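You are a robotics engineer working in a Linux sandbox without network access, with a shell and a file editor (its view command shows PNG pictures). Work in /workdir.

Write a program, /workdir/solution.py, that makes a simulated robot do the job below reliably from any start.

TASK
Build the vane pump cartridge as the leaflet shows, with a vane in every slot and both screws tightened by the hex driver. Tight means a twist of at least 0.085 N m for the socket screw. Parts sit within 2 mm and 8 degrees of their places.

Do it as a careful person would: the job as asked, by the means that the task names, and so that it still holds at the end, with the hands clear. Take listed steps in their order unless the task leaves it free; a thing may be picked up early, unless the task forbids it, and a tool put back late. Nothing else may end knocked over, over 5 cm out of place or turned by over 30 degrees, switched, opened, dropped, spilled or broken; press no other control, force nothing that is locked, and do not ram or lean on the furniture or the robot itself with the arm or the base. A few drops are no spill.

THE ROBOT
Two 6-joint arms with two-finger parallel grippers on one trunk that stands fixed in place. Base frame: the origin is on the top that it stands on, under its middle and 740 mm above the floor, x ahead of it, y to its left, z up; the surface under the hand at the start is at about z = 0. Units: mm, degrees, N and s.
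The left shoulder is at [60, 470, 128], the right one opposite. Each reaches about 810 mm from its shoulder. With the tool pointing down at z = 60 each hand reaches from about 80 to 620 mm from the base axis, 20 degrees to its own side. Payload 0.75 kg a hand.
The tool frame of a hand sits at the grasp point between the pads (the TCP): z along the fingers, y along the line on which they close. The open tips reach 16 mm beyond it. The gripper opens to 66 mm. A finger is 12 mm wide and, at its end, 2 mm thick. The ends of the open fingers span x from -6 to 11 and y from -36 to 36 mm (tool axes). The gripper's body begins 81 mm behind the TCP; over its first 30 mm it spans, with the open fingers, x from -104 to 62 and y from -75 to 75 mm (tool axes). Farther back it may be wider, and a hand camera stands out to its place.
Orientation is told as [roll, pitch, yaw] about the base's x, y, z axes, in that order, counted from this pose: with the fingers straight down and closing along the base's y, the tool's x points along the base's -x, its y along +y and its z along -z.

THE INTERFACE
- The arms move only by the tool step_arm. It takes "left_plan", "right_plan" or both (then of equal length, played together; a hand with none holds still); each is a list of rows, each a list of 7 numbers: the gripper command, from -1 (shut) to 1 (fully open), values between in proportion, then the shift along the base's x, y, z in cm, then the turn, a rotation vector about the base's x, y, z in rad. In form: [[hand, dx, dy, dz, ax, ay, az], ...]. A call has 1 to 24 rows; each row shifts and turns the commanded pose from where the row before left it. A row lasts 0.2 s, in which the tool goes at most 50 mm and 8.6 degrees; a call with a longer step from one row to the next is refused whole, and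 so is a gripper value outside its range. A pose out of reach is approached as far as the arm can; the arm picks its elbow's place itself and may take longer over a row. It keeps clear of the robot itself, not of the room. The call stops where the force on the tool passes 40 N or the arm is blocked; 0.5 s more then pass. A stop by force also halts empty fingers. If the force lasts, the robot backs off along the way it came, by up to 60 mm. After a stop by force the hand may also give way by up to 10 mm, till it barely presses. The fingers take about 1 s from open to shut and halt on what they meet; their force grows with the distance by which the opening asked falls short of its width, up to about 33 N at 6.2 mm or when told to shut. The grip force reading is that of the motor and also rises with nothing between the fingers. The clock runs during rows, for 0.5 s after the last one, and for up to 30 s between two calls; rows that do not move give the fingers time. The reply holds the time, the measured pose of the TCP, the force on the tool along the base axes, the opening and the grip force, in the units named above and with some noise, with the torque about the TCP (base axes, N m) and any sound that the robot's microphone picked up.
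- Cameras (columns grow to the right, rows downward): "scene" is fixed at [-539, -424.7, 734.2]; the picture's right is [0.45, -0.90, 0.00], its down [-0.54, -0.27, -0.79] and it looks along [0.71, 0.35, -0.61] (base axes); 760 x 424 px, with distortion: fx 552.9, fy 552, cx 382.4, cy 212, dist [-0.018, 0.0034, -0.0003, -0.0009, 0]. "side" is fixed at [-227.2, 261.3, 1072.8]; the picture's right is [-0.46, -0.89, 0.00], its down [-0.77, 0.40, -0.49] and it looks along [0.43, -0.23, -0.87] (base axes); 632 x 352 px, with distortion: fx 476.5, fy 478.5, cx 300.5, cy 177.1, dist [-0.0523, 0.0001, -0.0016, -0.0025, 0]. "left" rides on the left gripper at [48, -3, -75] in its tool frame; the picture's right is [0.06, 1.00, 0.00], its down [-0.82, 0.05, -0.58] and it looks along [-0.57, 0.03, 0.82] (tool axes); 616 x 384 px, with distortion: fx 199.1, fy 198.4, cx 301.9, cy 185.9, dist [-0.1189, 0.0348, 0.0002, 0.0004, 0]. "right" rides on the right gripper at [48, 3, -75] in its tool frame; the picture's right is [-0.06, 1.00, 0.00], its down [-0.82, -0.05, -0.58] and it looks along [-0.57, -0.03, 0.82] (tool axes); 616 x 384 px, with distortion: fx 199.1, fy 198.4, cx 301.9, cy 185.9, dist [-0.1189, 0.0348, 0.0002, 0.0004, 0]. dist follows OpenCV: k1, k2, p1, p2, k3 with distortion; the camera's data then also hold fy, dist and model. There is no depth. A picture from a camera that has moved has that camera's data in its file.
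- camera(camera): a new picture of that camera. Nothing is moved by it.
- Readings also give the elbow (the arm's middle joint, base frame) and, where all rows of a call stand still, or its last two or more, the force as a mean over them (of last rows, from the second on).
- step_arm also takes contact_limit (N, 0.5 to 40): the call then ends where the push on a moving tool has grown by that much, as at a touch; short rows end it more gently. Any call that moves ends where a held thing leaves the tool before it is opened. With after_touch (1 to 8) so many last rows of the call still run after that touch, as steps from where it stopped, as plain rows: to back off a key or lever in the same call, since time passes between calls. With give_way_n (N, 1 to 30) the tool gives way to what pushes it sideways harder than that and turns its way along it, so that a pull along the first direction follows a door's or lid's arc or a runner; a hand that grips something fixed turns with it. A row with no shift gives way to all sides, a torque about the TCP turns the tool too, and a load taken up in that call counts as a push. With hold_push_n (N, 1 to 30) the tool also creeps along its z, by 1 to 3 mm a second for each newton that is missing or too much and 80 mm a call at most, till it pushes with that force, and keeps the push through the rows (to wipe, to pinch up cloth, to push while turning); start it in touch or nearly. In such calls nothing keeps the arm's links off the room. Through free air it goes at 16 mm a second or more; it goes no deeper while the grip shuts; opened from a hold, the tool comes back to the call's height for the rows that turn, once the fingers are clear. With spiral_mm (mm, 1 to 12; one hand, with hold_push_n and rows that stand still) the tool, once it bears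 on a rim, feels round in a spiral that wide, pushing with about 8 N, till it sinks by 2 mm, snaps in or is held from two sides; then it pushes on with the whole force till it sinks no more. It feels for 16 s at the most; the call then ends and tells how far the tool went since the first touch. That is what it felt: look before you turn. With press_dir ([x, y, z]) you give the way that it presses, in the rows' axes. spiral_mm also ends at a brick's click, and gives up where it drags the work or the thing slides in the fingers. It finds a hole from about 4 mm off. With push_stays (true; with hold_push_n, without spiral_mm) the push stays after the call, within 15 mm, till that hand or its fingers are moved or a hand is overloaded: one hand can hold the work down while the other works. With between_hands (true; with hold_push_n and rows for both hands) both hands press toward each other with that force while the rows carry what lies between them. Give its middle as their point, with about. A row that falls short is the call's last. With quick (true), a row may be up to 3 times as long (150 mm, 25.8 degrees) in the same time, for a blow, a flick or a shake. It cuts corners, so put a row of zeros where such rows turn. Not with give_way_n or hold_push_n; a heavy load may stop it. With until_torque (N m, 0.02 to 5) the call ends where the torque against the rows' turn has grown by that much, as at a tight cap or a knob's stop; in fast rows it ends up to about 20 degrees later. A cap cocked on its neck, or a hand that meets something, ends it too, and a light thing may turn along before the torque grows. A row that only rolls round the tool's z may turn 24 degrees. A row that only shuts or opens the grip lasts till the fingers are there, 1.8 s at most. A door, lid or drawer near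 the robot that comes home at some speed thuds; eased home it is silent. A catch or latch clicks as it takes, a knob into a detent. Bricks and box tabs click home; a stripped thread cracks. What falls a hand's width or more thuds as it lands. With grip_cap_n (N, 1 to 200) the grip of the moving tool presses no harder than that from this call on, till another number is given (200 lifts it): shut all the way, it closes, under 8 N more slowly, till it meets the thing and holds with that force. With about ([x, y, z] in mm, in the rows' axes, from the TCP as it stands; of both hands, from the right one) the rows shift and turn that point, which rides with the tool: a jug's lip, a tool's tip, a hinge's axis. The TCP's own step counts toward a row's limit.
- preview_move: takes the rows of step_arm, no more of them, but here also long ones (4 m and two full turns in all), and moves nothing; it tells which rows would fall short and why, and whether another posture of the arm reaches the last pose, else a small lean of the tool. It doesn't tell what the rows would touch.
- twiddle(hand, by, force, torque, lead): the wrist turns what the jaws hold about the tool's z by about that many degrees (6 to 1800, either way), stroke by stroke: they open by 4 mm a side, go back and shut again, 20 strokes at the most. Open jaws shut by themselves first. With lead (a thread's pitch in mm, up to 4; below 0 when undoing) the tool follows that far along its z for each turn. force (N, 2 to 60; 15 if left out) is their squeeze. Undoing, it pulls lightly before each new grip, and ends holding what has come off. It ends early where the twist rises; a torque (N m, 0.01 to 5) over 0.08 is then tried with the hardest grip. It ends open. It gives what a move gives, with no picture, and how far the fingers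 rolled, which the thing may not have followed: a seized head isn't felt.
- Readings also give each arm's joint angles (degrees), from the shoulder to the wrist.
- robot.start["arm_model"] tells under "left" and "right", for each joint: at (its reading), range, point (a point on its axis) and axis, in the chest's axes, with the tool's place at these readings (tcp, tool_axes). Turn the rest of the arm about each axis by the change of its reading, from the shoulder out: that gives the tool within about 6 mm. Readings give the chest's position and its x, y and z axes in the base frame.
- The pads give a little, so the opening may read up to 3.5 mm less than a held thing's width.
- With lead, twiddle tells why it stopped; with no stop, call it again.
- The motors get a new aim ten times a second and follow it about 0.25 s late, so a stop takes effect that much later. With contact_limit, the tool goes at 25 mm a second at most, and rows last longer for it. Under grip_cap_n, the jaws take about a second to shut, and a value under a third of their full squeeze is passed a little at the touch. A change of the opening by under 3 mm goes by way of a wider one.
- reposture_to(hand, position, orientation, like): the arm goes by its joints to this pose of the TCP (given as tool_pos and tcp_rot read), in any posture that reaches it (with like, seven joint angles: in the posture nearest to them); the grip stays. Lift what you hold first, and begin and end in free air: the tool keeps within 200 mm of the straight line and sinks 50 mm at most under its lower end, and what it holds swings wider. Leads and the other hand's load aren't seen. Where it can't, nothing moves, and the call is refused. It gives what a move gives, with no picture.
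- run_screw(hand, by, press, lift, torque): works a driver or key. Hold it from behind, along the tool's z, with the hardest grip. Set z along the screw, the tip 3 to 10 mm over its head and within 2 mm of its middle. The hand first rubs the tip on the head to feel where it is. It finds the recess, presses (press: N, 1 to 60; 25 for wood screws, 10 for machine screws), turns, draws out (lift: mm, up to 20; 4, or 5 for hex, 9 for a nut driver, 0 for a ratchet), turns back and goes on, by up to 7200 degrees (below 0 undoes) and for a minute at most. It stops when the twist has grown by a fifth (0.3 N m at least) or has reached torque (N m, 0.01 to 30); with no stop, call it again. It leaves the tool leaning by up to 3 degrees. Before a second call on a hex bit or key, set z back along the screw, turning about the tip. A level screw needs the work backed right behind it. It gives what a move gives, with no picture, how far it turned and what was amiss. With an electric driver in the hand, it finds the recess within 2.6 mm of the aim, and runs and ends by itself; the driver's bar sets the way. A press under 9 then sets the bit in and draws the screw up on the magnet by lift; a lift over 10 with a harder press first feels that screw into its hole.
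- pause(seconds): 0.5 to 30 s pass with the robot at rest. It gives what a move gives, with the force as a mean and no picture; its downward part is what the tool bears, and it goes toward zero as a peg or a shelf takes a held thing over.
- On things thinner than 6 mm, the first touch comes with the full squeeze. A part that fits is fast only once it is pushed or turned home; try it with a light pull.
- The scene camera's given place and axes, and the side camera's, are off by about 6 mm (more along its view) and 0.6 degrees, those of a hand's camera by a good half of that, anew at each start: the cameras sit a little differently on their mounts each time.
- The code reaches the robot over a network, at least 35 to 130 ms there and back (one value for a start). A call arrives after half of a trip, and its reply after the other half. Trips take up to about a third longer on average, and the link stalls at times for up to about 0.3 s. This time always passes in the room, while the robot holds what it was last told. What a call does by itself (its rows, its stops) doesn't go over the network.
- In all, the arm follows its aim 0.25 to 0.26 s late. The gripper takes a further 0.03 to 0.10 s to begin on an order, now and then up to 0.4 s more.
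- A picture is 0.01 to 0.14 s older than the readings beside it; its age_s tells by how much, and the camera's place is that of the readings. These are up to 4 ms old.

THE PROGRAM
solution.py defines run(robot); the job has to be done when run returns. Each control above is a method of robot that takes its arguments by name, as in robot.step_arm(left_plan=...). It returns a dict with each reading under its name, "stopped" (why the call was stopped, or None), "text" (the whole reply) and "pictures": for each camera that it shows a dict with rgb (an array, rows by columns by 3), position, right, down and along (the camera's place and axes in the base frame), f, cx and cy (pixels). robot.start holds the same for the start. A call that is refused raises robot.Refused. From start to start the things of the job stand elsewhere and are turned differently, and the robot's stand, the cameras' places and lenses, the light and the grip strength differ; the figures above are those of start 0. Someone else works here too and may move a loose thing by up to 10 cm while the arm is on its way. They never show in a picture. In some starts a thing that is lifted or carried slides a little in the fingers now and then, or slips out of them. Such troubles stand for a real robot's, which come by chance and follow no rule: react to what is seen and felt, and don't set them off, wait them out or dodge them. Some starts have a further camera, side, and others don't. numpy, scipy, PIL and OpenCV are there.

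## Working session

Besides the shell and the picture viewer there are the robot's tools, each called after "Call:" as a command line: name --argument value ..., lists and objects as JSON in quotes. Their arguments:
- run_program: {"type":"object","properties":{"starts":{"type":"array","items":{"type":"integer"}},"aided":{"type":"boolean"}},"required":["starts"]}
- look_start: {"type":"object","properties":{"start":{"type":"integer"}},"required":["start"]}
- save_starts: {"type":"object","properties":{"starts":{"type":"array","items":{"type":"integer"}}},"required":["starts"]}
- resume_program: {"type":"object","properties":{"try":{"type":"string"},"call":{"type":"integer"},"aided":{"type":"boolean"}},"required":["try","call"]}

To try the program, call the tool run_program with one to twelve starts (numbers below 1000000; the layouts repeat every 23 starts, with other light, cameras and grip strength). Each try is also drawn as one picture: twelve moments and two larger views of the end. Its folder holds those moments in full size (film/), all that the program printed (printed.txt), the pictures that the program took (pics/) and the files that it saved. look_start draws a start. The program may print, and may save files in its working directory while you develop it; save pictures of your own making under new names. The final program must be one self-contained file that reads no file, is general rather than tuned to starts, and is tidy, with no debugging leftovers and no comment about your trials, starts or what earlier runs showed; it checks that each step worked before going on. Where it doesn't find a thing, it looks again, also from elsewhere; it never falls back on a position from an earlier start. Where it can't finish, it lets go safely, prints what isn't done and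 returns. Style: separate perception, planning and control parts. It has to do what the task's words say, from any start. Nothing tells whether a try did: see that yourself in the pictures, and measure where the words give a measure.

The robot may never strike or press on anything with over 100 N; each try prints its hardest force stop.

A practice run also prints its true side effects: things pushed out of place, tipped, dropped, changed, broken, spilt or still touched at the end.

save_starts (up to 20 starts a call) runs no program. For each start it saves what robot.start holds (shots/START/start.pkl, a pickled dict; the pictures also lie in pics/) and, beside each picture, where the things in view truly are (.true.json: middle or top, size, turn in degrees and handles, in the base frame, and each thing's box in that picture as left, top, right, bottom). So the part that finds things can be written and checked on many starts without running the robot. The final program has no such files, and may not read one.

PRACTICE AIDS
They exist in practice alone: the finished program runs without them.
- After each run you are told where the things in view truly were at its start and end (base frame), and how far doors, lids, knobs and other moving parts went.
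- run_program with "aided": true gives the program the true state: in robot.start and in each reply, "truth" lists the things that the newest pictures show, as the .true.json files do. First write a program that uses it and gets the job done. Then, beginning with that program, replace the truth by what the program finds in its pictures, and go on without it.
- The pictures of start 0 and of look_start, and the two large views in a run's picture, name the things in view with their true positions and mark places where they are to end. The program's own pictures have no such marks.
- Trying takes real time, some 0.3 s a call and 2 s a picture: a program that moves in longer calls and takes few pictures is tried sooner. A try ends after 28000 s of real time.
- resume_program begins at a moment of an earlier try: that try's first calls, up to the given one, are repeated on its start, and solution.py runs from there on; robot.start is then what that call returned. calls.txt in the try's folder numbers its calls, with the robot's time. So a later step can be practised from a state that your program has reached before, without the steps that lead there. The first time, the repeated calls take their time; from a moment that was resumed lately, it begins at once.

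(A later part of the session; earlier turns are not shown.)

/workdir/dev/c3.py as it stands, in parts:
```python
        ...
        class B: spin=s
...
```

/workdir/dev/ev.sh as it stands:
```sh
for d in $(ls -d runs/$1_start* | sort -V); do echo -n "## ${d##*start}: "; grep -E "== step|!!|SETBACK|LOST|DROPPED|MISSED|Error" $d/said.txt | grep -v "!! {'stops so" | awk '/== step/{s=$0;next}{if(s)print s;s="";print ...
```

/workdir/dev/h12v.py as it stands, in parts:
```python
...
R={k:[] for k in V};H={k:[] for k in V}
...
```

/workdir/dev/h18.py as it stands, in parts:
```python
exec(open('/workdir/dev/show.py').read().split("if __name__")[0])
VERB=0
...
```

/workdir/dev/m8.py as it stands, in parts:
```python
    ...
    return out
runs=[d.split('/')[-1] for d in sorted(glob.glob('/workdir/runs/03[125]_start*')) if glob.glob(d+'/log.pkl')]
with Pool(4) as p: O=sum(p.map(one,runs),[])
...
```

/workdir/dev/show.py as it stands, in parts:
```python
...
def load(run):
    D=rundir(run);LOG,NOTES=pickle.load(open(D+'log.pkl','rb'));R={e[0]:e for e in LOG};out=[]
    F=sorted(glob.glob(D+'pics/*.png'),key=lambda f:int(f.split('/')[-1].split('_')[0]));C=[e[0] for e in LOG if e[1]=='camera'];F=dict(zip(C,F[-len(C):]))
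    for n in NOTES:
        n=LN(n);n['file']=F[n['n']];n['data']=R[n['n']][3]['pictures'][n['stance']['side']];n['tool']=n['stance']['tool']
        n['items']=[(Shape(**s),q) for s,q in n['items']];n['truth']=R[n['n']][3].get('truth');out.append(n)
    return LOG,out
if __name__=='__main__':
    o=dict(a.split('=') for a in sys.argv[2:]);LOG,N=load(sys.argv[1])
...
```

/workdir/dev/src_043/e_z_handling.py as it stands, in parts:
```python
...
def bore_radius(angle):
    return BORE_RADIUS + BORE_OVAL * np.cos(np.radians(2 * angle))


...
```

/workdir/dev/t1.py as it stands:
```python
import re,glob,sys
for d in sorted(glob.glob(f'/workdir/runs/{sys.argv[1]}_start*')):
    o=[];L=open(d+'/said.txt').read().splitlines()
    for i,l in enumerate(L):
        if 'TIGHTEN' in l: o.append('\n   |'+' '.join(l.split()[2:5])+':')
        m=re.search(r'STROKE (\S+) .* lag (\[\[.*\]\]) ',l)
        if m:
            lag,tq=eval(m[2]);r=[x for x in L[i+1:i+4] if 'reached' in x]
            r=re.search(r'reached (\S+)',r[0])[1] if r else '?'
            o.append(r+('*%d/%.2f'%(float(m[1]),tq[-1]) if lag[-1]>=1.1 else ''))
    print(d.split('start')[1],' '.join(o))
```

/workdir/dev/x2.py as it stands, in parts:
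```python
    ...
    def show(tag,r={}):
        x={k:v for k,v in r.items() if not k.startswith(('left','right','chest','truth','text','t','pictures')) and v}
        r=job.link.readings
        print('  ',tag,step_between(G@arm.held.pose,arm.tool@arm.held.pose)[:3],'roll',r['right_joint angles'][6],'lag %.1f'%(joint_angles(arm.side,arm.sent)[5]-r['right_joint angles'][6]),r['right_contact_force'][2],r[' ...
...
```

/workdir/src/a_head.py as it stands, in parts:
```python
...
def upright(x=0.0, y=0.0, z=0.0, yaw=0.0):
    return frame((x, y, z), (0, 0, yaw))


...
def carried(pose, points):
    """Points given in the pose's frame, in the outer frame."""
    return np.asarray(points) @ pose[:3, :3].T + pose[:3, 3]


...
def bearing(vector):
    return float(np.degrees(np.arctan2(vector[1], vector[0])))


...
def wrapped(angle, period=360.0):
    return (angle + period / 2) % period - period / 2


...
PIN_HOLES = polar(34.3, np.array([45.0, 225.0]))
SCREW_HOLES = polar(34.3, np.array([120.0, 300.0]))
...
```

Call:
run_program --starts '[103,104,105,106,107,108,109,110,111,112,113,114]' --aided true

```text
start 103: the program ran to its end; ended at 1443 s after 959 calls; force stops 0; side effects: none; picture: runs/044_start103/film.png
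truly, at the start (base frame, mm): port plate middle [231.0, -75.0, 16.0], turned 120.0 degrees; cam ring middle [49.0, -142.0, 10.0], turned -86.0 degrees; slotted rotor middle [310.0, -232.0, 10.0], turned -106.0 degrees; top plate middle [132.0, -279.0, 12.0], turned -62.0 degrees; vane middle [282.0, 142.0, 14.0], turned -167.0 degrees; vane middle [274.0, 175.0, 14.0], turned -167.0 degrees; vane middle [267.0, 209.0, 14.0], turned -167.0 degrees; vane middle [259.0, 242.0, 14.0], turned -167.0 degrees; vane middle [252.0, 275.0, 14.0], turned -167.0 degrees; vane middle [241.0, 133.0, 14.0], turned -167.0 degrees; vane middle [234.0, 166.0, 14.0], turned -167.0 degrees; vane middle [226.0, 199.0, 14.0], turned -167.0 degrees; vane middle [218.0, 232.0, 14.0], turned -167.0 degrees; vane middle [211.0, 265.0, 14.0], turned -167.0 degrees; locating pin middle [100.0, 87.0, 24.0], turned 124.0 degrees; locating pin middle [78.0, 119.0, 24.0], turned 124.0 degrees
truly, at the end (base frame, mm): port plate middle [207.0, -2.0, 16.0], turned 78.0 degrees; cam ring middle [207.0, -2.0, 24.0], turned -102.0 degrees; slotted rotor middle [207.0, -2.0, 24.0], turned -99.0 degrees; top plate middle [207.0, -2.0, 46.0], turned -101.0 degrees; vane middle [210.0, 16.0, 24.0], turned -99.0 degrees; vane middle [199.0, 14.0, 24.0], turned -63.0 degrees; vane middle [190.0, 6.0, 24.0], turned 153.0 degrees; vane middle [193.0, -15.0, 24.0], turned -136.0 degrees; vane middle [204.0, -21.0, 24.0], turned -100.0 degrees; vane middle [215.0, -20.0, 24.0], turned -63.0 degrees; vane middle [223.0, -11.0, 24.0], turned 151.0 degrees; locating pin middle [188.0, 26.0, 24.0], turned -44.0 degrees; locating pin middle [226.0, -30.0, 24.0], turned 120.0 degrees; socket screw middle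 [175.0, -13.0, 29.0], turned -23.0 degrees; socket screw middle [239.0, 8.0, 29.0], turned 3.0 degrees; vane block middle [242.0, 215.0, 5.0], turned 103.0 degrees
done 959 1442.5
real 1905 cpu 97

start 104: the program ran to its end; ended at 1472 s after 987 calls; force stops 0; side effects: none; picture: runs/044_start104/film.png
truly, at the start (base frame, mm): port plate middle [15.0, 136.0, 16.0], turned 75.0 degrees; cam ring middle [215.0, -227.0, 10.0], turned -101.0 degrees; slotted rotor middle [151.0, 66.0, 10.0], turned 110.0 degrees; top plate middle [144.0, -39.0, 12.0], turned -10.0 degrees; vane middle [279.0, 137.0, 14.0], turned 171.0 degrees; vane middle [284.0, 171.0, 14.0], turned 171.0 degrees; vane middle [290.0, 204.0, 14.0], turned 171.0 degrees; vane middle [295.0, 238.0, 14.0], turned 171.0 degrees; vane middle [300.0, 271.0, 14.0], turned 171.0 degrees; vane middle [238.0, 144.0, 14.0], turned 171.0 degrees; vane middle [243.0, 177.0, 14.0], turned 171.0 degrees; vane middle [248.0, 211.0, 14.0], turned 171.0 degrees; vane middle [253.0, 244.0, 14.0], turned 171.0 degrees; vane middle [259.0, 278.0, 14.0], turned 171.0 degrees; locating pin middle [143.0, 148.0, 24.0], turned 92.0 degrees; locating pin middle [142.0, 186.0, 24.0], turned 92.0 degrees
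truly, at the end (base frame, mm): port plate middle [241.0, 26.0, 16.0], turned 84.0 degrees; cam ring middle [241.0, 25.0, 24.0], turned -96.0 degrees; slotted rotor middle [241.0, 26.0, 24.0], turned 122.0 degrees; top plate middle [241.0, 26.0, 46.0], turned 84.0 degrees; vane middle [224.0, 33.0, 24.0], turned 158.0 degrees; vane middle [231.0, 41.0, 24.0], turned -58.0 degrees; vane middle [242.0, 45.0, 24.0], turned -95.0 degrees; vane middle [254.0, 41.0, 24.0], turned -131.0 degrees; vane middle [259.0, 30.0, 24.0], turned -166.0 degrees; vane middle [257.0, 19.0, 24.0], turned 157.0 degrees; vane middle [251.0, 9.0, 24.0], turned 121.0 degrees; vane middle [239.0, 7.0, 24.0], turned 86.0 degrees; locating pin middle [219.0, 52.0, 24.0], turned -33.0 degrees; locating pin middle [262.0, -1.0, 24.0], turned 123.0 degrees; socket screw middle [210.0, 12.0, 29.0], turned -7.0 degrees; socket screw middle [272.0, 40.0, 29.0], turned 22.0 degrees
done 987 1472.5
real 1841 cpu 96

start 105: the program ran to its end; ended at 1704 s after 1152 calls; force stops 0; side effects: none; picture: runs/044_start105/film.png
truly, at the start (base frame, mm): port plate middle [174.0, -95.0, 16.0], turned -46.0 degrees; cam ring middle [105.0, 98.0, 10.0], turned -90.0 degrees; slotted rotor middle [259.0, 214.0, 10.0], turned -108.0 degrees; top plate middle [265.0, 103.0, 12.0], turned -2.0 degrees; vane middle [25.0, -125.0, 14.0], turned -5.0 degrees; vane middle [22.0, -159.0, 14.0], turned -5.0 degrees; vane middle [19.0, -193.0, 14.0], turned -5.0 degrees; vane middle [16.0, -227.0, 14.0], turned -5.0 degrees; vane middle [13.0, -261.0, 14.0], turned -5.0 degrees; vane middle [67.0, -129.0, 14.0], turned -5.0 degrees; vane middle [64.0, -163.0, 14.0], turned -5.0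 degrees; vane middle [61.0, -197.0, 14.0], turned -5.0 degrees; vane middle [58.0, -231.0, 14.0], turned -5.0 degrees; vane middle [55.0, -265.0, 14.0], turned -5.0 degrees; locating pin middle [149.0, -251.0, 24.0], turned -70.0 degrees; locating pin middle [162.0, -287.0, 24.0], turned -70.0 degrees
truly, at the end (base frame, mm): port plate middle [170.0, -51.0, 16.0], turned -133.0 degrees; cam ring middle [170.0, -51.0, 24.0], turned -133.0 degrees; slotted rotor middle [170.0, -52.0, 24.0], turned -102.0 degrees; top plate middle [170.0, -51.0, 46.0], turned -133.0 degrees; vane middle [185.0, -38.0, 24.0], turned 43.0 degrees; vane middle [155.0, -65.0, 24.0], turned 42.0 degrees; vane middle [152.0, -53.0, 24.0], turned 6.0 degrees; vane middle [154.0, -42.0, 24.0], turned -31.0 degrees; vane middle [162.0, -34.0, 24.0], turned 114.0 degrees; vane middle [174.0, -33.0, 24.0], turned 78.0 degrees; vane middle [166.0, -70.0, 24.0], turned 78.0 degrees; vane middle [178.0, -68.0, 24.0], turned -67.0 degrees; vane middle [186.0, -61.0, 24.0], turned -30.0 degrees; vane middle [190.0, -50.0, 24.0], turned 6.0 degrees; locating pin middle [169.0, -17.0, 24.0], turned -43.0 degrees; locating pin middle [171.0, -85.0, 24.0], turned 124.0 degrees
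done 1152 1704.3
real 2050 cpu 87

start 106: the program ran to its end; ended at 1408 s after 980 calls; force stops 0; side effects: none; picture: runs/044_start106/film.png
truly, at the start (base frame, mm): port plate middle [161.0, 99.0, 16.0], turned 1.0 degrees; cam ring middle [104.0, 216.0, 10.0], turned 9.0 degrees; slotted rotor middle [-19.0, 158.0, 10.0], turned 110.0 degrees; top plate middle [287.0, 322.0, 12.0], turned -118.0 degrees; vane middle [69.0, -196.0, 14.0], turned -27.0 degrees; vane middle [54.0, -227.0, 14.0], turned -27.0 degrees; vane middle [39.0, -257.0, 14.0], turned -27.0 degrees; vane middle [23.0, -288.0, 14.0], turned -27.0 degrees; vane middle [122.0, -185.0, 14.0], turned -27.0 degrees; vane middle [107.0, -215.0, 14.0], turned -27.0 degrees; vane middle [76.0, -276.0, 14.0], turned -27.0 degrees; vane middle [61.0, -306.0, 14.0], turned -27.0 degrees; locating pin middle [207.0, 0.0, 24.0], turned -64.0 degrees; locating pin middle [223.0, -34.0, 24.0], turned -64.0 degrees; socket screw middle [240.0, -68.0, 25.0], turned -64.0 degrees; socket screw middle [257.0, -102.0, 25.0], turned -64.0 degrees
truly, at the end (base frame, mm): port plate middle [131.0, -51.0, 16.0], turned 50.0 degrees; cam ring middle [130.0, -50.0, 24.0], turned 50.0 degrees; slotted rotor middle [130.0, -50.0, 24.0], turned 86.0 degrees; top plate middle [130.0, -50.0, 46.0], turned -130.0 degrees; locating pin middle [127.0, -17.0, 24.0], turned -46.0 degrees; locating pin middle [133.0, -84.0, 24.0], turned 112.0 degrees; socket screw middle [97.0, -45.0, 29.0], turned -44.0 degrees; socket screw middle [164.0, -56.0, 29.0], turned -29.0 degrees; lid middle [550.0, -450.0, 153.0], turned -85.0 degrees; hex driver middle [280.0, -153.0, 71.0], turned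 -64.0 degrees; penetrating oil can middle [550.0, -450.0, 81.0], turned -85.0 degrees; vane block middle [66.0, -213.0, 5.0], turned -117.0 degrees; screw block middle [243.0, -77.0, 17.0], turned -64.0 degrees
done 980 1408.0
real 1824 cpu 92

start 107: the program ran to its end; ended at 1754 s after 1142 calls; force stops 0; side effects: none; picture: runs/044_start107/film.png
truly, at the start (base frame, mm): port plate middle [228.0, 53.0, 16.0], turned -8.0 degrees; cam ring middle [63.0, 316.0, 10.0], turned 146.0 degrees; slotted rotor middle [118.0, -26.0, 10.0], turned 123.0 degrees; top plate middle [114.0, 187.0, 12.0], turned -175.0 degrees; vane middle [20.0, -118.0, 14.0], turned -5.0 degrees; vane middle [17.0, -151.0, 14.0], turned -5.0 degrees; vane middle [14.0, -185.0, 14.0], turned -5.0 degrees; vane middle [11.0, -219.0, 14.0], turned -5.0 degrees; vane middle [8.0, -253.0, 14.0], turned -5.0 degrees; vane middle [62.0, -121.0, 14.0], turned -5.0 degrees; vane middle [59.0, -155.0, 14.0], turned -5.0 degrees; vane middle [56.0, -189.0, 14.0], turned -5.0 degrees; vane middle [53.0, -223.0, 14.0], turned -5.0 degrees; vane middle [50.0, -257.0, 14.0], turned -5.0 degrees; locating pin middle [155.0, -273.0, 24.0], turned -73.0 degrees; locating pin middle [165.0, -309.0, 24.0], turned -73.0 degrees
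truly, at the end (base frame, mm): port plate middle [218.0, 8.0, 16.0], turned 42.0 degrees; cam ring middle [218.0, 8.0, 24.0], turned 42.0 degrees; slotted rotor middle [218.0, 8.0, 24.0], turned 117.0 degrees; top plate middle [218.0, 7.0, 46.0], turned -139.0 degrees; vane middle [231.0, 21.0, 24.0], turned 46.0 degrees; vane middle [236.0, 11.0, 24.0], turned 10.0 degrees; vane middle [199.0, 5.0, 24.0], turned 10.0 degrees; vane middle [201.0, 17.0, 24.0], turned 153.0 degrees; vane middle [209.0, 24.0, 24.0], turned 117.0 degrees; vane middle [220.0, 27.0, 24.0], turned 81.0 degrees; vane middle [204.0, -6.0, 24.0], turned 46.0 degrees; vane middle [215.0, -10.0, 24.0], turned -99.0 degrees; vane middle [226.0, -8.0, 24.0], turned -63.0 degrees; vane middle [234.0, 0.0, 24.0], turned -27.0 degrees; locating pin middle [220.0, 42.0, 24.0], turned -71.0 degrees; locating pin middle [216.0, -26.0, 24.0], turned 151.0 degrees
done 1142 1754.0
real 2046 cpu 102

start 108: the program ran to its end; ended at 1591 s after 1006 calls; force stops 0; side effects: none; picture: runs/044_start108/film.png
truly, at the start (base frame, mm): port plate middle [128.0, 36.0, 16.0], turned -112.0 degrees; cam ring middle [3.0, 134.0, 10.0], turned 113.0 degrees; slotted rotor middle [-89.0, 301.0, 10.0], turned -72.0 degrees; top plate middle [8.0, 315.0, 12.0], turned 177.0 degrees; vane middle [6.0, -99.0, 14.0], turned -3.0 degrees; vane middle [5.0, -133.0, 14.0], turned -3.0 degrees; vane middle [3.0, -167.0, 14.0], turned -3.0 degrees; vane middle [1.0, -201.0, 14.0], turned -3.0 degrees; vane middle [0.0, -235.0, 14.0], turned -3.0 degrees; vane middle [48.0, -101.0, 14.0], turned -3.0 degrees; vane middle [47.0, -135.0, 14.0], turned -3.0 degrees; vane middle [45.0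, -169.0, 14.0], turned -3.0 degrees; vane middle [43.0, -203.0, 14.0], turned -3.0 degrees; vane middle [42.0, -237.0, 14.0], turned -3.0 degrees; locating pin middle [135.0, -103.0, 24.0], turned -57.0 degrees; locating pin middle [156.0, -134.0, 24.0], turned -57.0 degrees
truly, at the end (base frame, mm): port plate middle [153.0, 25.0, 16.0], turned -132.0 degrees; cam ring middle [153.0, 25.0, 24.0], turned 48.0 degrees; slotted rotor middle [153.0, 25.0, 24.0], turned -96.0 degrees; top plate middle [153.0, 24.0, 46.0], turned -132.0 degrees; locating pin middle [151.0, 59.0, 24.0], turned -48.0 degrees; locating pin middle [155.0, -9.0, 24.0], turned 48.0 degrees; socket screw middle [119.0, 32.0, 29.0], turned -71.0 degrees; socket screw middle [186.0, 18.0, 29.0], turned -28.0 degrees; hex driver middle [228.0, -246.0, 71.0], turned -57.0 degrees; lid middle [500.0, -400.0, 153.0], turned -85.0 degrees; penetrating oil can middle [500.0, -400.0, 81.0], turned -85.0 degrees; leaflet middle [430.0, 185.0, 133.0], turned -106.0 degrees; screw block middle [181.0, -175.0, 17.0], turned -57.0 degrees; vane block middle [26.0, -194.0, 5.0], turned -95.0 degrees
done 1006 1591.3
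real 2014 cpu 88

start 109: the program ran to its end; ended at 1689 s after 1112 calls; force stops 0; side effects: none; picture: runs/044_start109/film.png
truly, at the start (base frame, mm): port plate middle [196.0, -5.0, 16.0], turned -15.0 degrees; cam ring middle [-4.0, 121.0, 10.0], turned 86.0 degrees; slotted rotor middle [66.0, 276.0, 10.0], turned -112.0 degrees; top plate middle [245.0, 208.0, 12.0], turned -38.0 degrees; vane middle [39.0, -118.0, 14.0], turned -19.0 degrees; vane middle [27.0, -150.0, 14.0], turned -19.0 degrees; vane middle [16.0, -182.0, 14.0], turned -19.0 degrees; vane middle [5.0, -214.0, 14.0], turned -19.0 degrees; vane middle [-7.0, -246.0, 14.0], turned -19.0 degrees; vane middle [78.0, -132.0, 14.0], turned -19.0 degrees; vane middle [67.0, -164.0, 14.0], turned -19.0 degrees; vane middle [56.0, -196.0, 14.0], turned -19.0 degrees; vane middle [44.0, -228.0, 14.0], turned -19.0 degrees; vane middle [33.0, -260.0, 14.0], turned -19.0 degrees; locating pin middle [204.0, -162.0, 24.0], turned -64.0 degrees; locating pin middle [220.0, -196.0, 24.0], turned -64.0 degrees
truly, at the end (base frame, mm): port plate middle [195.0, -9.0, 16.0], turned 43.0 degrees; cam ring middle [195.0, -9.0, 24.0], turned 43.0 degrees; slotted rotor middle [195.0, -9.0, 24.0], turned -105.0 degrees; top plate middle [195.0, -9.0, 46.0], turned -137.0 degrees; locating pin middle [196.0, 25.0, 24.0], turned -97.0 degrees; locating pin middle [194.0, -43.0, 24.0], turned 99.0 degrees; socket screw middle [162.0, 1.0, 29.0], turned -16.0 degrees; socket screw middle [227.0, -19.0, 29.0], turned -34.0 degrees; hex driver middle [277.0, -315.0, 71.0], turned -63.0 degrees; screw block middle [240.0, -239.0, 17.0], turned -64.0 degrees; vane block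 middle [35.0, -195.0, 5.0], turned -109.0 degrees; lid middle [550.0, -450.0, 153.0], turned -85.0 degrees; penetrating oil can middle [550.0, -450.0, 81.0], turned -85.0 degrees; leaflet middle [430.0, 116.0, 133.0], turned -91.0 degrees
done 1112 1689.0
real 2063 cpu 86

start 110: the program ran to its end; ended at 1546 s after 1068 calls; force stops 0; side effects: none; picture: runs/044_start110/film.png
truly, at the start (base frame, mm): port plate middle [174.0, -6.0, 16.0], turned 18.0 degrees; cam ring middle [180.0, -177.0, 10.0], turned 118.0 degrees; slotted rotor middle [222.0, -354.0, 10.0], turned -95.0 degrees; top plate middle [-44.0, -315.0, 12.0], turned 141.0 degrees; vane middle [241.0, 130.0, 14.0], turned 161.0 degrees; vane middle [252.0, 162.0, 14.0], turned 161.0 degrees; vane middle [264.0, 194.0, 14.0], turned 161.0 degrees; vane middle [275.0, 226.0, 14.0], turned 161.0 degrees; vane middle [286.0, 259.0, 14.0], turned 161.0 degrees; vane middle [202.0, 144.0, 14.0], turned 161.0 degrees; vane middle [213.0, 176.0, 14.0], turned 161.0 degrees; vane middle [224.0, 208.0, 14.0], turned 161.0 degrees; vane middle [235.0, 240.0, 14.0], turned 161.0 degrees; vane middle [246.0, 272.0, 14.0], turned 161.0 degrees; locating pin middle [29.0, 94.0, 24.0], turned 94.0 degrees; locating pin middle [27.0, 132.0, 24.0], turned 94.0 degrees
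truly, at the end (base frame, mm): port plate middle [175.0, -7.0, 16.0], turned 76.0 degrees; cam ring middle [175.0, -7.0, 24.0], turned 76.0 degrees; slotted rotor middle [175.0, -7.0, 24.0], turned -104.0 degrees; top plate middle [175.0, -7.0, 46.0], turned 76.0 degrees; locating pin middle [192.0, -36.0, 24.0], turned 92.0 degrees; locating pin middle [157.0, 22.0, 24.0], turned -159.0 degrees; socket screw middle [208.0, 2.0, 29.0], turned 131.0 degrees; socket screw middle [142.0, -16.0, 29.0], turned 165.0 degrees; vane block middle [227.0, 209.0, 5.0], turned 72.0 degrees; hex driver middle [15.0, 266.0, 71.0], turned 125.0 degrees; screw block middle [24.0, 180.0, 17.0], turned 94.0 degrees
done 1068 1545.5
real 1962 cpu 95

start 111: the program ran to its end; ended at 1536 s after 992 calls; force stops 0; side effects: none; picture: runs/044_start111/film.png
truly, at the start (base frame, mm): port plate middle [217.0, 78.0, 16.0], turned -50.0 degrees; cam ring middle [28.0, 160.0, 10.0], turned -62.0 degrees; slotted rotor middle [76.0, 312.0, 10.0], turned 35.0 degrees; top plate middle [239.0, 241.0, 12.0], turned -7.0 degrees; vane middle [29.0, -160.0, 14.0], turned 28.0 degrees; vane middle [45.0, -190.0, 14.0], turned 28.0 degrees; vane middle [61.0, -220.0, 14.0], turned 28.0 degrees; vane middle [93.0, -280.0, 14.0], turned 28.0 degrees; vane middle [67.0, -141.0, 14.0], turned 28.0 degrees; vane middle [83.0, -171.0, 14.0], turned 28.0 degrees; vane middle [98.0, -201.0, 14.0], turned 28.0 degrees; vane middle [114.0, -231.0, 14.0], turned 28.0 degrees; vane middle [130.0, -261.0, 14.0], turned 28.0 degrees; locating pin middle [221.0, -63.0, 24.0], turned -70.0 degrees; locating pin middle [234.0, -99.0, 24.0], turned -70.0 degrees; socket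 screw middle [247.0, -134.0, 25.0], turned -70.0 degrees
truly, at the end (base frame, mm): port plate middle [172.0, 14.0, 16.0], turned -133.0 degrees; cam ring middle [172.0, 14.0, 24.0], turned -134.0 degrees; slotted rotor middle [172.0, 14.0, 24.0], turned 11.0 degrees; top plate middle [172.0, 14.0, 46.0], turned 46.0 degrees; locating pin middle [171.0, 48.0, 24.0], turned -56.0 degrees; locating pin middle [173.0, -20.0, 24.0], turned 106.0 degrees; socket screw middle [139.0, 22.0, 29.0], turned -13.0 degrees; socket screw middle [205.0, 6.0, 29.0], turned -42.0 degrees; hex driver middle [278.0, -224.0, 71.0], turned -69.0 degrees; lid middle [550.0, -450.0, 153.0], turned -85.0 degrees; penetrating oil can middle [550.0, -450.0, 81.0], turned -85.0 degrees; vane block middle [81.0, -218.0, 5.0], turned -62.0 degrees; screw block middle [250.0, -144.0, 17.0], turned -70.0 degrees
done 992 1535.9
real 2042 cpu 90

start 112: the program ran to its end; ended at 1561 s after 1019 calls; force stops 0; side effects: none; picture: runs/044_start112/film.png
truly, at the start (base frame, mm): port plate middle [129.0, 44.0, 16.0], turned 119.0 degrees; cam ring middle [138.0, 247.0, 10.0], turned 177.0 degrees; slotted rotor middle [125.0, 343.0, 10.0], turned 119.0 degrees; top plate middle [249.0, 8.0, 12.0], turned 8.0 degrees; vane middle [10.0, -166.0, 14.0], turned -8.0 degrees; vane middle [5.0, -200.0, 14.0], turned -8.0 degrees; vane middle [1.0, -234.0, 14.0], turned -8.0 degrees; vane middle [-4.0, -267.0, 14.0], turned -8.0 degrees; vane middle [-8.0, -301.0, 14.0], turned -8.0 degrees; vane middle [51.0, -172.0, 14.0], turned -8.0 degrees; vane middle [47.0, -205.0, 14.0], turned -8.0 degrees; vane middle [42.0, -239.0, 14.0], turned -8.0 degrees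; vane middle [38.0, -273.0, 14.0], turned -8.0 degrees; vane middle [33.0, -307.0, 14.0], turned -8.0 degrees; locating pin middle [200.0, -98.0, 24.0], turned -105.0 degrees; locating pin middle [191.0, -135.0, 24.0], turned -105.0 degrees
truly, at the end (base frame, mm): port plate middle [145.0, 19.0, 16.0], turned 51.0 degrees; cam ring middle [145.0, 18.0, 24.0], turned -130.0 degrees; slotted rotor middle [145.0, 19.0, 24.0], turned 123.0 degrees; top plate middle [145.0, 18.0, 46.0], turned 51.0 degrees; locating pin middle [142.0, 52.0, 24.0], turned -94.0 degrees; locating pin middle [148.0, -15.0, 24.0], turned 112.0 degrees; socket screw middle [111.0, 24.0, 29.0], turned -128.0 degrees; socket screw middle [178.0, 13.0, 29.0], turned -44.0 degrees; hex driver middle [157.0, -265.0, 71.0], turned -105.0 degrees; lid middle [550.0, -550.0, 153.0], turned -85.0 degrees; screw block middle [178.0, -181.0, 17.0], turned -105.0 degrees; penetrating oil can middle [550.0, -550.0, 81.0], turned -85.0 degrees; vane block middle [26.0, -212.0, 5.0], turned -95.0 degrees; leaflet middle [450.0, -79.0, 133.0], turned -93.0 degrees
done 1019 1561.0
real 2014 cpu 89

start 113: the program ran to its end; ended at 1452 s after 940 calls; force stops 0; side effects: none; picture: runs/044_start113/film.png
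truly, at the start (base frame, mm): port plate middle [130.0, -80.0, 16.0], turned -82.0 degrees; cam ring middle [118.0, 64.0, 10.0], turned -78.0 degrees; slotted rotor middle [69.0, 167.0, 10.0], turned -122.0 degrees; top plate middle [288.0, 297.0, 12.0], turned -21.0 degrees; vane middle [-1.0, -208.0, 14.0], turned 25.0 degrees; vane middle [14.0, -239.0, 14.0], turned 25.0 degrees; vane middle [29.0, -270.0, 14.0], turned 25.0 degrees; vane middle [43.0, -300.0, 14.0], turned 25.0 degrees; vane middle [58.0, -331.0, 14.0], turned 25.0 degrees; vane middle [37.0, -190.0, 14.0], turned 25.0 degrees; vane middle [52.0, -221.0, 14.0], turned 25.0 degrees; vane middle [67.0, -252.0, 14.0], turned 25.0 degrees; vane middle [81.0, -282.0, 14.0], turned 25.0 degrees; vane middle [96.0, -313.0, 14.0], turned 25.0 degrees; locating pin middle [220.0, -194.0, 24.0], turned -67.0 degrees; locating pin middle [235.0, -229.0, 24.0], turned -67.0 degrees
truly, at the end (base frame, mm): port plate middle [142.0, -60.0, 16.0], turned -134.0 degrees; cam ring middle [142.0, -59.0, 24.0], turned 46.0 degrees; slotted rotor middle [142.0, -60.0, 24.0], turned -64.0 degrees; top plate middle [142.0, -59.0, 46.0], turned -134.0 degrees; locating pin middle [142.0, -94.0, 24.0], turned 124.0 degrees; locating pin middle [142.0, -26.0, 24.0], turned -94.0 degrees; socket screw middle [175.0, -68.0, 29.0], turned -171.0 degrees; socket screw middle [109.0, -51.0, 29.0], turned 107.0 degrees; hex driver middle [284.0, -352.0, 71.0], turned 173.0 degrees; screw block middle [251.0, -274.0, 17.0], turned -68.0 degrees; vane block middle [49.0, -257.0, 5.0], turned -70.0 degrees; lid middle [550.0, -500.0, 153.0], turned -85.0 degrees; leaflet middle [454.0, -50.0, 133.0], turned -83.0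 degrees; penetrating oil can middle [550.0, -500.0, 81.0], turned -85.0 degrees
done 940 1451.6
real 1863 cpu 92

start 114: the program ran to its end; ended at 1588 s after 1075 calls; force stops 0; side effects: none; picture: runs/044_start114/film.png
truly, at the start (base frame, mm): port plate middle [147.0, -79.0, 16.0], turned -6.0 degrees; cam ring middle [215.0, -390.0, 10.0], turned -68.0 degrees; slotted rotor middle [-33.0, -112.0, 10.0], turned 91.0 degrees; top plate middle [176.0, -210.0, 12.0], turned -100.0 degrees; vane middle [219.0, 87.0, 14.0], turned 147.0 degrees; vane middle [237.0, 115.0, 14.0], turned 147.0 degrees; vane middle [256.0, 143.0, 14.0], turned 147.0 degrees; vane middle [275.0, 172.0, 14.0], turned 147.0 degrees; vane middle [293.0, 200.0, 14.0], turned 147.0 degrees; vane middle [184.0, 110.0, 14.0], turned 147.0 degrees; vane middle [202.0, 138.0, 14.0], turned 147.0 degrees; vane middle [221.0, 166.0, 14.0], turned 147.0 degrees; vane middle [240.0, 195.0, 14.0], turned 147.0 degrees; vane middle [258.0, 223.0, 14.0], turned 147.0 degrees; locating pin middle [12.0, 113.0, 24.0], turned 68.0 degrees; locating pin middle [27.0, 148.0, 24.0], turned 68.0 degrees
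truly, at the end (base frame, mm): port plate middle [154.0, -17.0, 16.0], turned 71.0 degrees; cam ring middle [154.0, -17.0, 24.0], turned -109.0 degrees; slotted rotor middle [154.0, -17.0, 24.0], turned -2.0 degrees; top plate middle [154.0, -16.0, 46.0], turned -109.0 degrees; locating pin middle [169.0, -47.0, 24.0], turned 87.0 degrees; socket screw middle [121.0, -24.0, 29.0], turned 71.0 degrees; hex driver middle [77.0, 271.0, 71.0], turned 69.0 degrees; vane block middle [233.0, 164.0, 5.0], turned 57.0 degrees; screw block middle [45.0, 193.0, 17.0], turned 68.0 degrees
done 1075 1588.2
real 2052 cpu 101
```

```bash
cd /workdir; bash dev/ev.sh 044; python3 dev/t1.py 044 | grep "|" | awk '{n=NF-3; s+=n; if(n>17) print} END{print s/24}'; cat > dev/end.py <<'E'
exec(open('/workdir/dev/show.py').read().split("if __name__")[0])
for d in sorted(glob.glob(f'/workdir/runs/{sys.argv[1]}_start*')):
    LOG,_=pickle.load(open(d+'/log.pkl','rb'));o={}
    for n,_,_,r in LOG:
        T=r.get('truth') or [];g=lambda k:[t for t in T if t['name']==k]
        if not g('port plate'): continue
        p=g('port plate')[0];P=inv(upright(*p['centre'][:2],0,p['yaw']));loc=lambda t:carried(P,t['centre'])
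        if len(g('vane'))==10 and g('slotted rotor'):
            ro=g('slotted rotor')[0];V=g('vane');rad=[norm(loc(t)[:2]) for t in V]
            o['vanes']=(n,len({round((bearing(np.subtract(t['centre'],ro['centre']))-ro['yaw'])/36)%10 for t in V}),round(min(rad),1),round(max(rad),1),{t['centre'][2] for t in V},max(abs(wrapped(t['yaw']-ro['yaw'],36)) for t in V),max(t.get('tilt',0) for t in V))
        for k,H in(('socket screw',SCREW_HOLES),('locating pin',PIN_HOLES)):
            for t in g(k):
                e=norm(H-loc(t)[:2],axis=1);o[k[-5:]+str(e.argmin())]=(round(e.min(),1),t['centre'][2])
        for k in('cam ring','top plate'):
            for t in g(k): o[k[:3]]=(round(norm(loc(t)[:2]),1),t['centre'][2],wrapped(t['yaw']-p['yaw'],180))
    print(d[-3:],' '.join(f"{k} {v}" for k,v in sorted(o.items())).replace('np.float64','').replace('(','').replace(')','').replace('.0,',',').replace(', ',','))
E
python3 dev/end.py 044
```

```text
## 103:  [5 rotor ] 119 left 119 DROPPED ('rotor'
## 104:  [17 top plate ] 461 LOST top plate
## 105:  [14 vane ] 457 MISSED vane True [15 vane ] 507 MISSED vane False
## 106:  [21 tighten screw ] 772 SETBACK regrip
## 107:  [17 top plate ] 479 left 479 DROPPED ('top plate'
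## 108: 
## 109: 
## 110:  [5 rotor ] 117 LOST rotor
## 111: 
## 112:  [21 tighten screw ] 902 SETBACK regrip
## 113:  [17 top plate ] 449 LOST top plate
## 114:  [6 cam ring ] 163 left 163 DROPPED ('cam ring'
11.5
103 cam 0,24,0.0 g pin0 0.8,24.0 g pin1 0.8,24.0 top 0,46,1.0 vanes 959,10,17.9,19.7,{24.0},2,0
104 cam 1,24,0.0 g pin0 0.8,24.0 g pin1 0.7,24.0 screw0 0.3,29.0 screw1 0.3,29.0 top 0,46,0.0 vanes 501,10,18.1,19.8,{24.0},1,0
105 cam 0,24,0.0 g pin0 0.3,24.0 g pin1 0.3,24.0 top 0,46,0.0 vanes 1152,10,18.1,20.5,{24.0},1,0
106 cam 1.4,24,0.0 g pin0 1,24.0 g pin1 1.5,24.0 screw0 0.2,29.0 screw1 1.2,29.0 top 1.4,46,0.0 vanes 458,10,18.1,19,{24.0},1,0
107 cam 0,24,0.0 g pin0 0.3,24.0 g pin1 0.3,24.0 top 1,46,-1.0 vanes 1142,10,17.9,19.8,{24.0},1,0
108 cam 0,24,0.0 g pin0 0.3,24.0 g pin1 0.3,24.0 top 1,46,0.0 vanes 1006,10,18,19.8,{24.0},2,0
109 cam 0,24,0.0 g pin0 0.3,24.0 g pin1 0.3,24.0 top 0,46,0.0 vanes 1112,10,18,20.6,{24.0},3,0
110 cam 0,24,0.0 g pin0 0.5,24.0 g pin1 0.8,24.0 top 0,46,0.0 vanes 1068,10,18,19.6,{24.0},1,0
111 cam 0,24,-1.0 g pin0 0.3,24.0 g pin1 0.3,24.0 screw0 147.6,60.0 screw1 0.5,29.0 top 0,46,-1.0 vanes 448,10,17.9,19.6,{24.0},1,0
112 cam 1,24,-1.0 g pin0 1.3,24.0 g pin1 0.6,24.0 top 1,46,0.0 vanes 1019,10,18,20,{24.0},0,0
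113 cam 1,24,0.0 g pin0 0.7,24.0 g pin1 0.7,24.0 top 1,46,0.0 vanes 940,10,17.9,19.2,{24.0},0,0
114 cam 0,24,0.0 g pin0 0.2,24.0 g pin1 0.8,24.0 top 1,46,0.0 vanes 1075,10,18,20.2,{24.0},2,0
```

```bash
cd /workdir && ls start0 start0/pics | head -20; python3 - <<'E'
import pickle,json,glob
LOG,_=pickle.load(open('/workdir/runs/044_start109/log.pkl','rb'))
T=LOG[-1][3]['truth'];print([t for t in T if t['name']=='vane'][0]);print({k for t in T for k in t});print([t for t in T if t['name'] in('slotted rotor','port plate')])
E
cat > dev/end2.py <<'E'
exec(open('/workdir/dev/show.py').read().split("if __name__")[0])
A=[]
for d in sorted(glob.glob(f'/workdir/runs/{sys.argv[1]}_start*')):
    LOG,_=pickle.load(open(d+'/log.pkl','rb'));S={}
    for n,_,_,r in LOG:
        T=r.get('truth') or [];g=lambda k:[t for t in T if t['name']==k]
        if len(g('vane'))==10 and g('slotted rotor') and g('port plate') and all(t['centre'][2]==24 for t in g('vane')):
            V=np.array([t['centre'][:2] for t in g('vane')]);c=np.mean([t['centre'][:2] for t in g('slotted rotor')+g('port plate')+g('cam ring')+g('locating pin')*(len(g('locating pin'))==2)],0)
            S[V.tobytes()+c.tobytes()]=np.c_[norm(V-c,axis=1),[bore_radius(bearing(v-c)-g('port plate')[0]['yaw']) for v in V]]
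    if S: R=np.mean(list(S.values()),0);A+=list(R);print(d[-3:],len(S),R[:,0].round(1))
A=np.array(A)
for lo in (24,25,26): B=A[(A[:,1]>=lo)&(A[:,1]<lo+1),0];print(lo,len(B),B.mean().round(2),B.std().round(2),B.min().round(1),B.max().round(1))
E
python3 dev/end2.py "04[34]"
```

```text
start0:
pics

start0/pics:
000_left.json
000_left.png
000_right.json
000_right.png
000_scene.json
000_scene.png
000_side.json
000_side.png
{'name': 'vane', 'centre': [209.0, 3.0, 24.0], 'size': [11.0, 3.0, 20.0], 'yaw': 40.0, 'tilt': 0, 'foot_top_z': [14.0, 34.0]}
{'size', 'foot_top_z', 'name', 'yaw', 'centre', 'tilt'}
[{'name': 'port plate', 'centre': [195.0, -9.0, 16.0], 'size': [84.0, 84.0, 32.0], 'yaw': 43.0, 'tilt': 0, 'foot_top_z': [0.0, 32.0]}, {'name': 'slotted rotor', 'centre': [195.0, -9.0, 24.0], 'size': [46.0, 47.0, 20.0], 'yaw': -105.0, 'tilt': 0, 'foot_top_z': [14.0, 34.0]}]
100 24 [18.  19.7 18.3 17.5 19.5 18.4 18.2 19.1 18.8 18.5]
101 38 [19.6 18.4 18.3 19.2 20.3 18.6 18.6 18.9 19.3 18.6]
102 2 [18.  20.3 18.2 18.5 19.  20.  18.1 17.7 19.  17.9]
t37 2 [18.7 18.6 18.3 18.5 18.3 18.1 17.6 18.4 18.3 18.7]
t85 23 [18.3 18.4 18.7 18.6 18.4 19.2 18.7 18.8 18.8 18.9]
t93 44 [18.6 18.5 19.4 18.6 20.6 18.7 19.4 20.4 19.1 18.2]
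t94 20 [18.1 18.5 18.8 18.4 18.3 18.3 17.9 18.4 18.7 18.5]
t95 22 [18.8 18.7 21.  18.2 19.7 19.1 18.3 18.2 18.3 19.3]
t96 23 [18.1 19.  19.1 18.5 18.5 18.2 18.9 18.7 18.1 18.2]
t97 19 [18.  18.2 20.1 18.9 18.3 19.1 18.6 18.3 18.1 18.1]
t98 27 [18.6 18.8 19.2 20.2 18.5 18.5 18.4 18.1 19.2 18.4]
t99 18 [18.9 18.9 18.9 18.1 18.5 18.8 18.5 19.6 18.6 19.4]
103 26 [18.2 18.  18.6 19.  18.1 19.3 19.4 18.6 18.3 18.7]
104 5 [19.9 18.4 18.4 18.3 18.1 19.8 18.4 17.7 19.4 18.5]
105 35 [19.5 20.1 18.1 18.3 18.7 19.1 18.9 18.8 18.7 20.1]
106 3 [18.2 18.5 18.5 18.6 19.  18.2 18.3 18.4 18.7 18.5]
107 33 [18.7 18.6 19.  18.8 18.7 18.9 19.5 17.9 17.9 18.3]
108 27 [19.1 18.2 19.1 19.6 19.4 18.5 18.2 18.1 18.3 19. ]
109 22 [18.4 18.1 18.1 18.7 18.6 19.  20.6 19.3 18.9 17.9]
110 23 [18.8 18.9 18.3 18.2 19.3 18.3 18.8 19.  18.5 18.4]
111 2 [19.  18.4 19.5 18.2 19.3 18.2 18.9 17.9 18.4 18.3]
112 20 [19.1 18.5 18.4 18.1 18.3 17.8 18.4 18.9 18.6 19.1]
113 24 [18.  18.6 18.  19.3 19.5 18.9 18.3 18.3 18.4 18.5]
114 18 [19.8 18.3 18.8 18.7 19.2 18.2 19.9 18.2 18.7 18.6]
24 96 18.43 0.3 17.5 19.0
25 59 18.69 0.54 17.9 20.1
26 85 19.01 0.7 17.6 21.0
```

```bash
cd /workdir && python3 -c "
import cv2
for f in ['start0/pics/000_side.png','start0/pics/000_scene.png','runs/044_start109/film.png']: print(cv2.imread(f).shape)
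im=cv2.imread('start0/pics/000_scene.png');cv2.imwrite('v/a.png',cv2.resize(im,None,fx=1.6,fy=1.6,interpolation=cv2.INTER_CUBIC))
"; ls runs/044_start109/film shots | head -40 | tr '\n' ' '; cat start0/pics/000_scene.json | head -c 600
```

```text
(352, 632, 3)
(424, 760, 3)
(1000, 1280, 3)
runs/044_start109/film: 00_0s.png 01_76s.png 02_113s.png 03_181s.png 04_280s.png 05_386s.png 06_597s.png 07_778s.png 08_957s.png 09_1179s.png 10_1377s.png 11_1689s.png  shots: 0 1 10 11 12 13 14 15 16 17 18 19 2 20 21 22 3 4 5 6 7 8 9 {"position": [-539.0, -424.7, 734.2], "right": [0.4453, -0.8954, 0.0], "down": [-0.5443, -0.2707, -0.794], "along": [0.711, 0.3536, -0.6079], "f": 552.9, "cx": 382.4, "cy": 212.0, "fy": 552.0, "dist": [-0.018, 0.0034, -0.0003, -0.0009, 0], "model": "radial", "age_s": 0.083}
```

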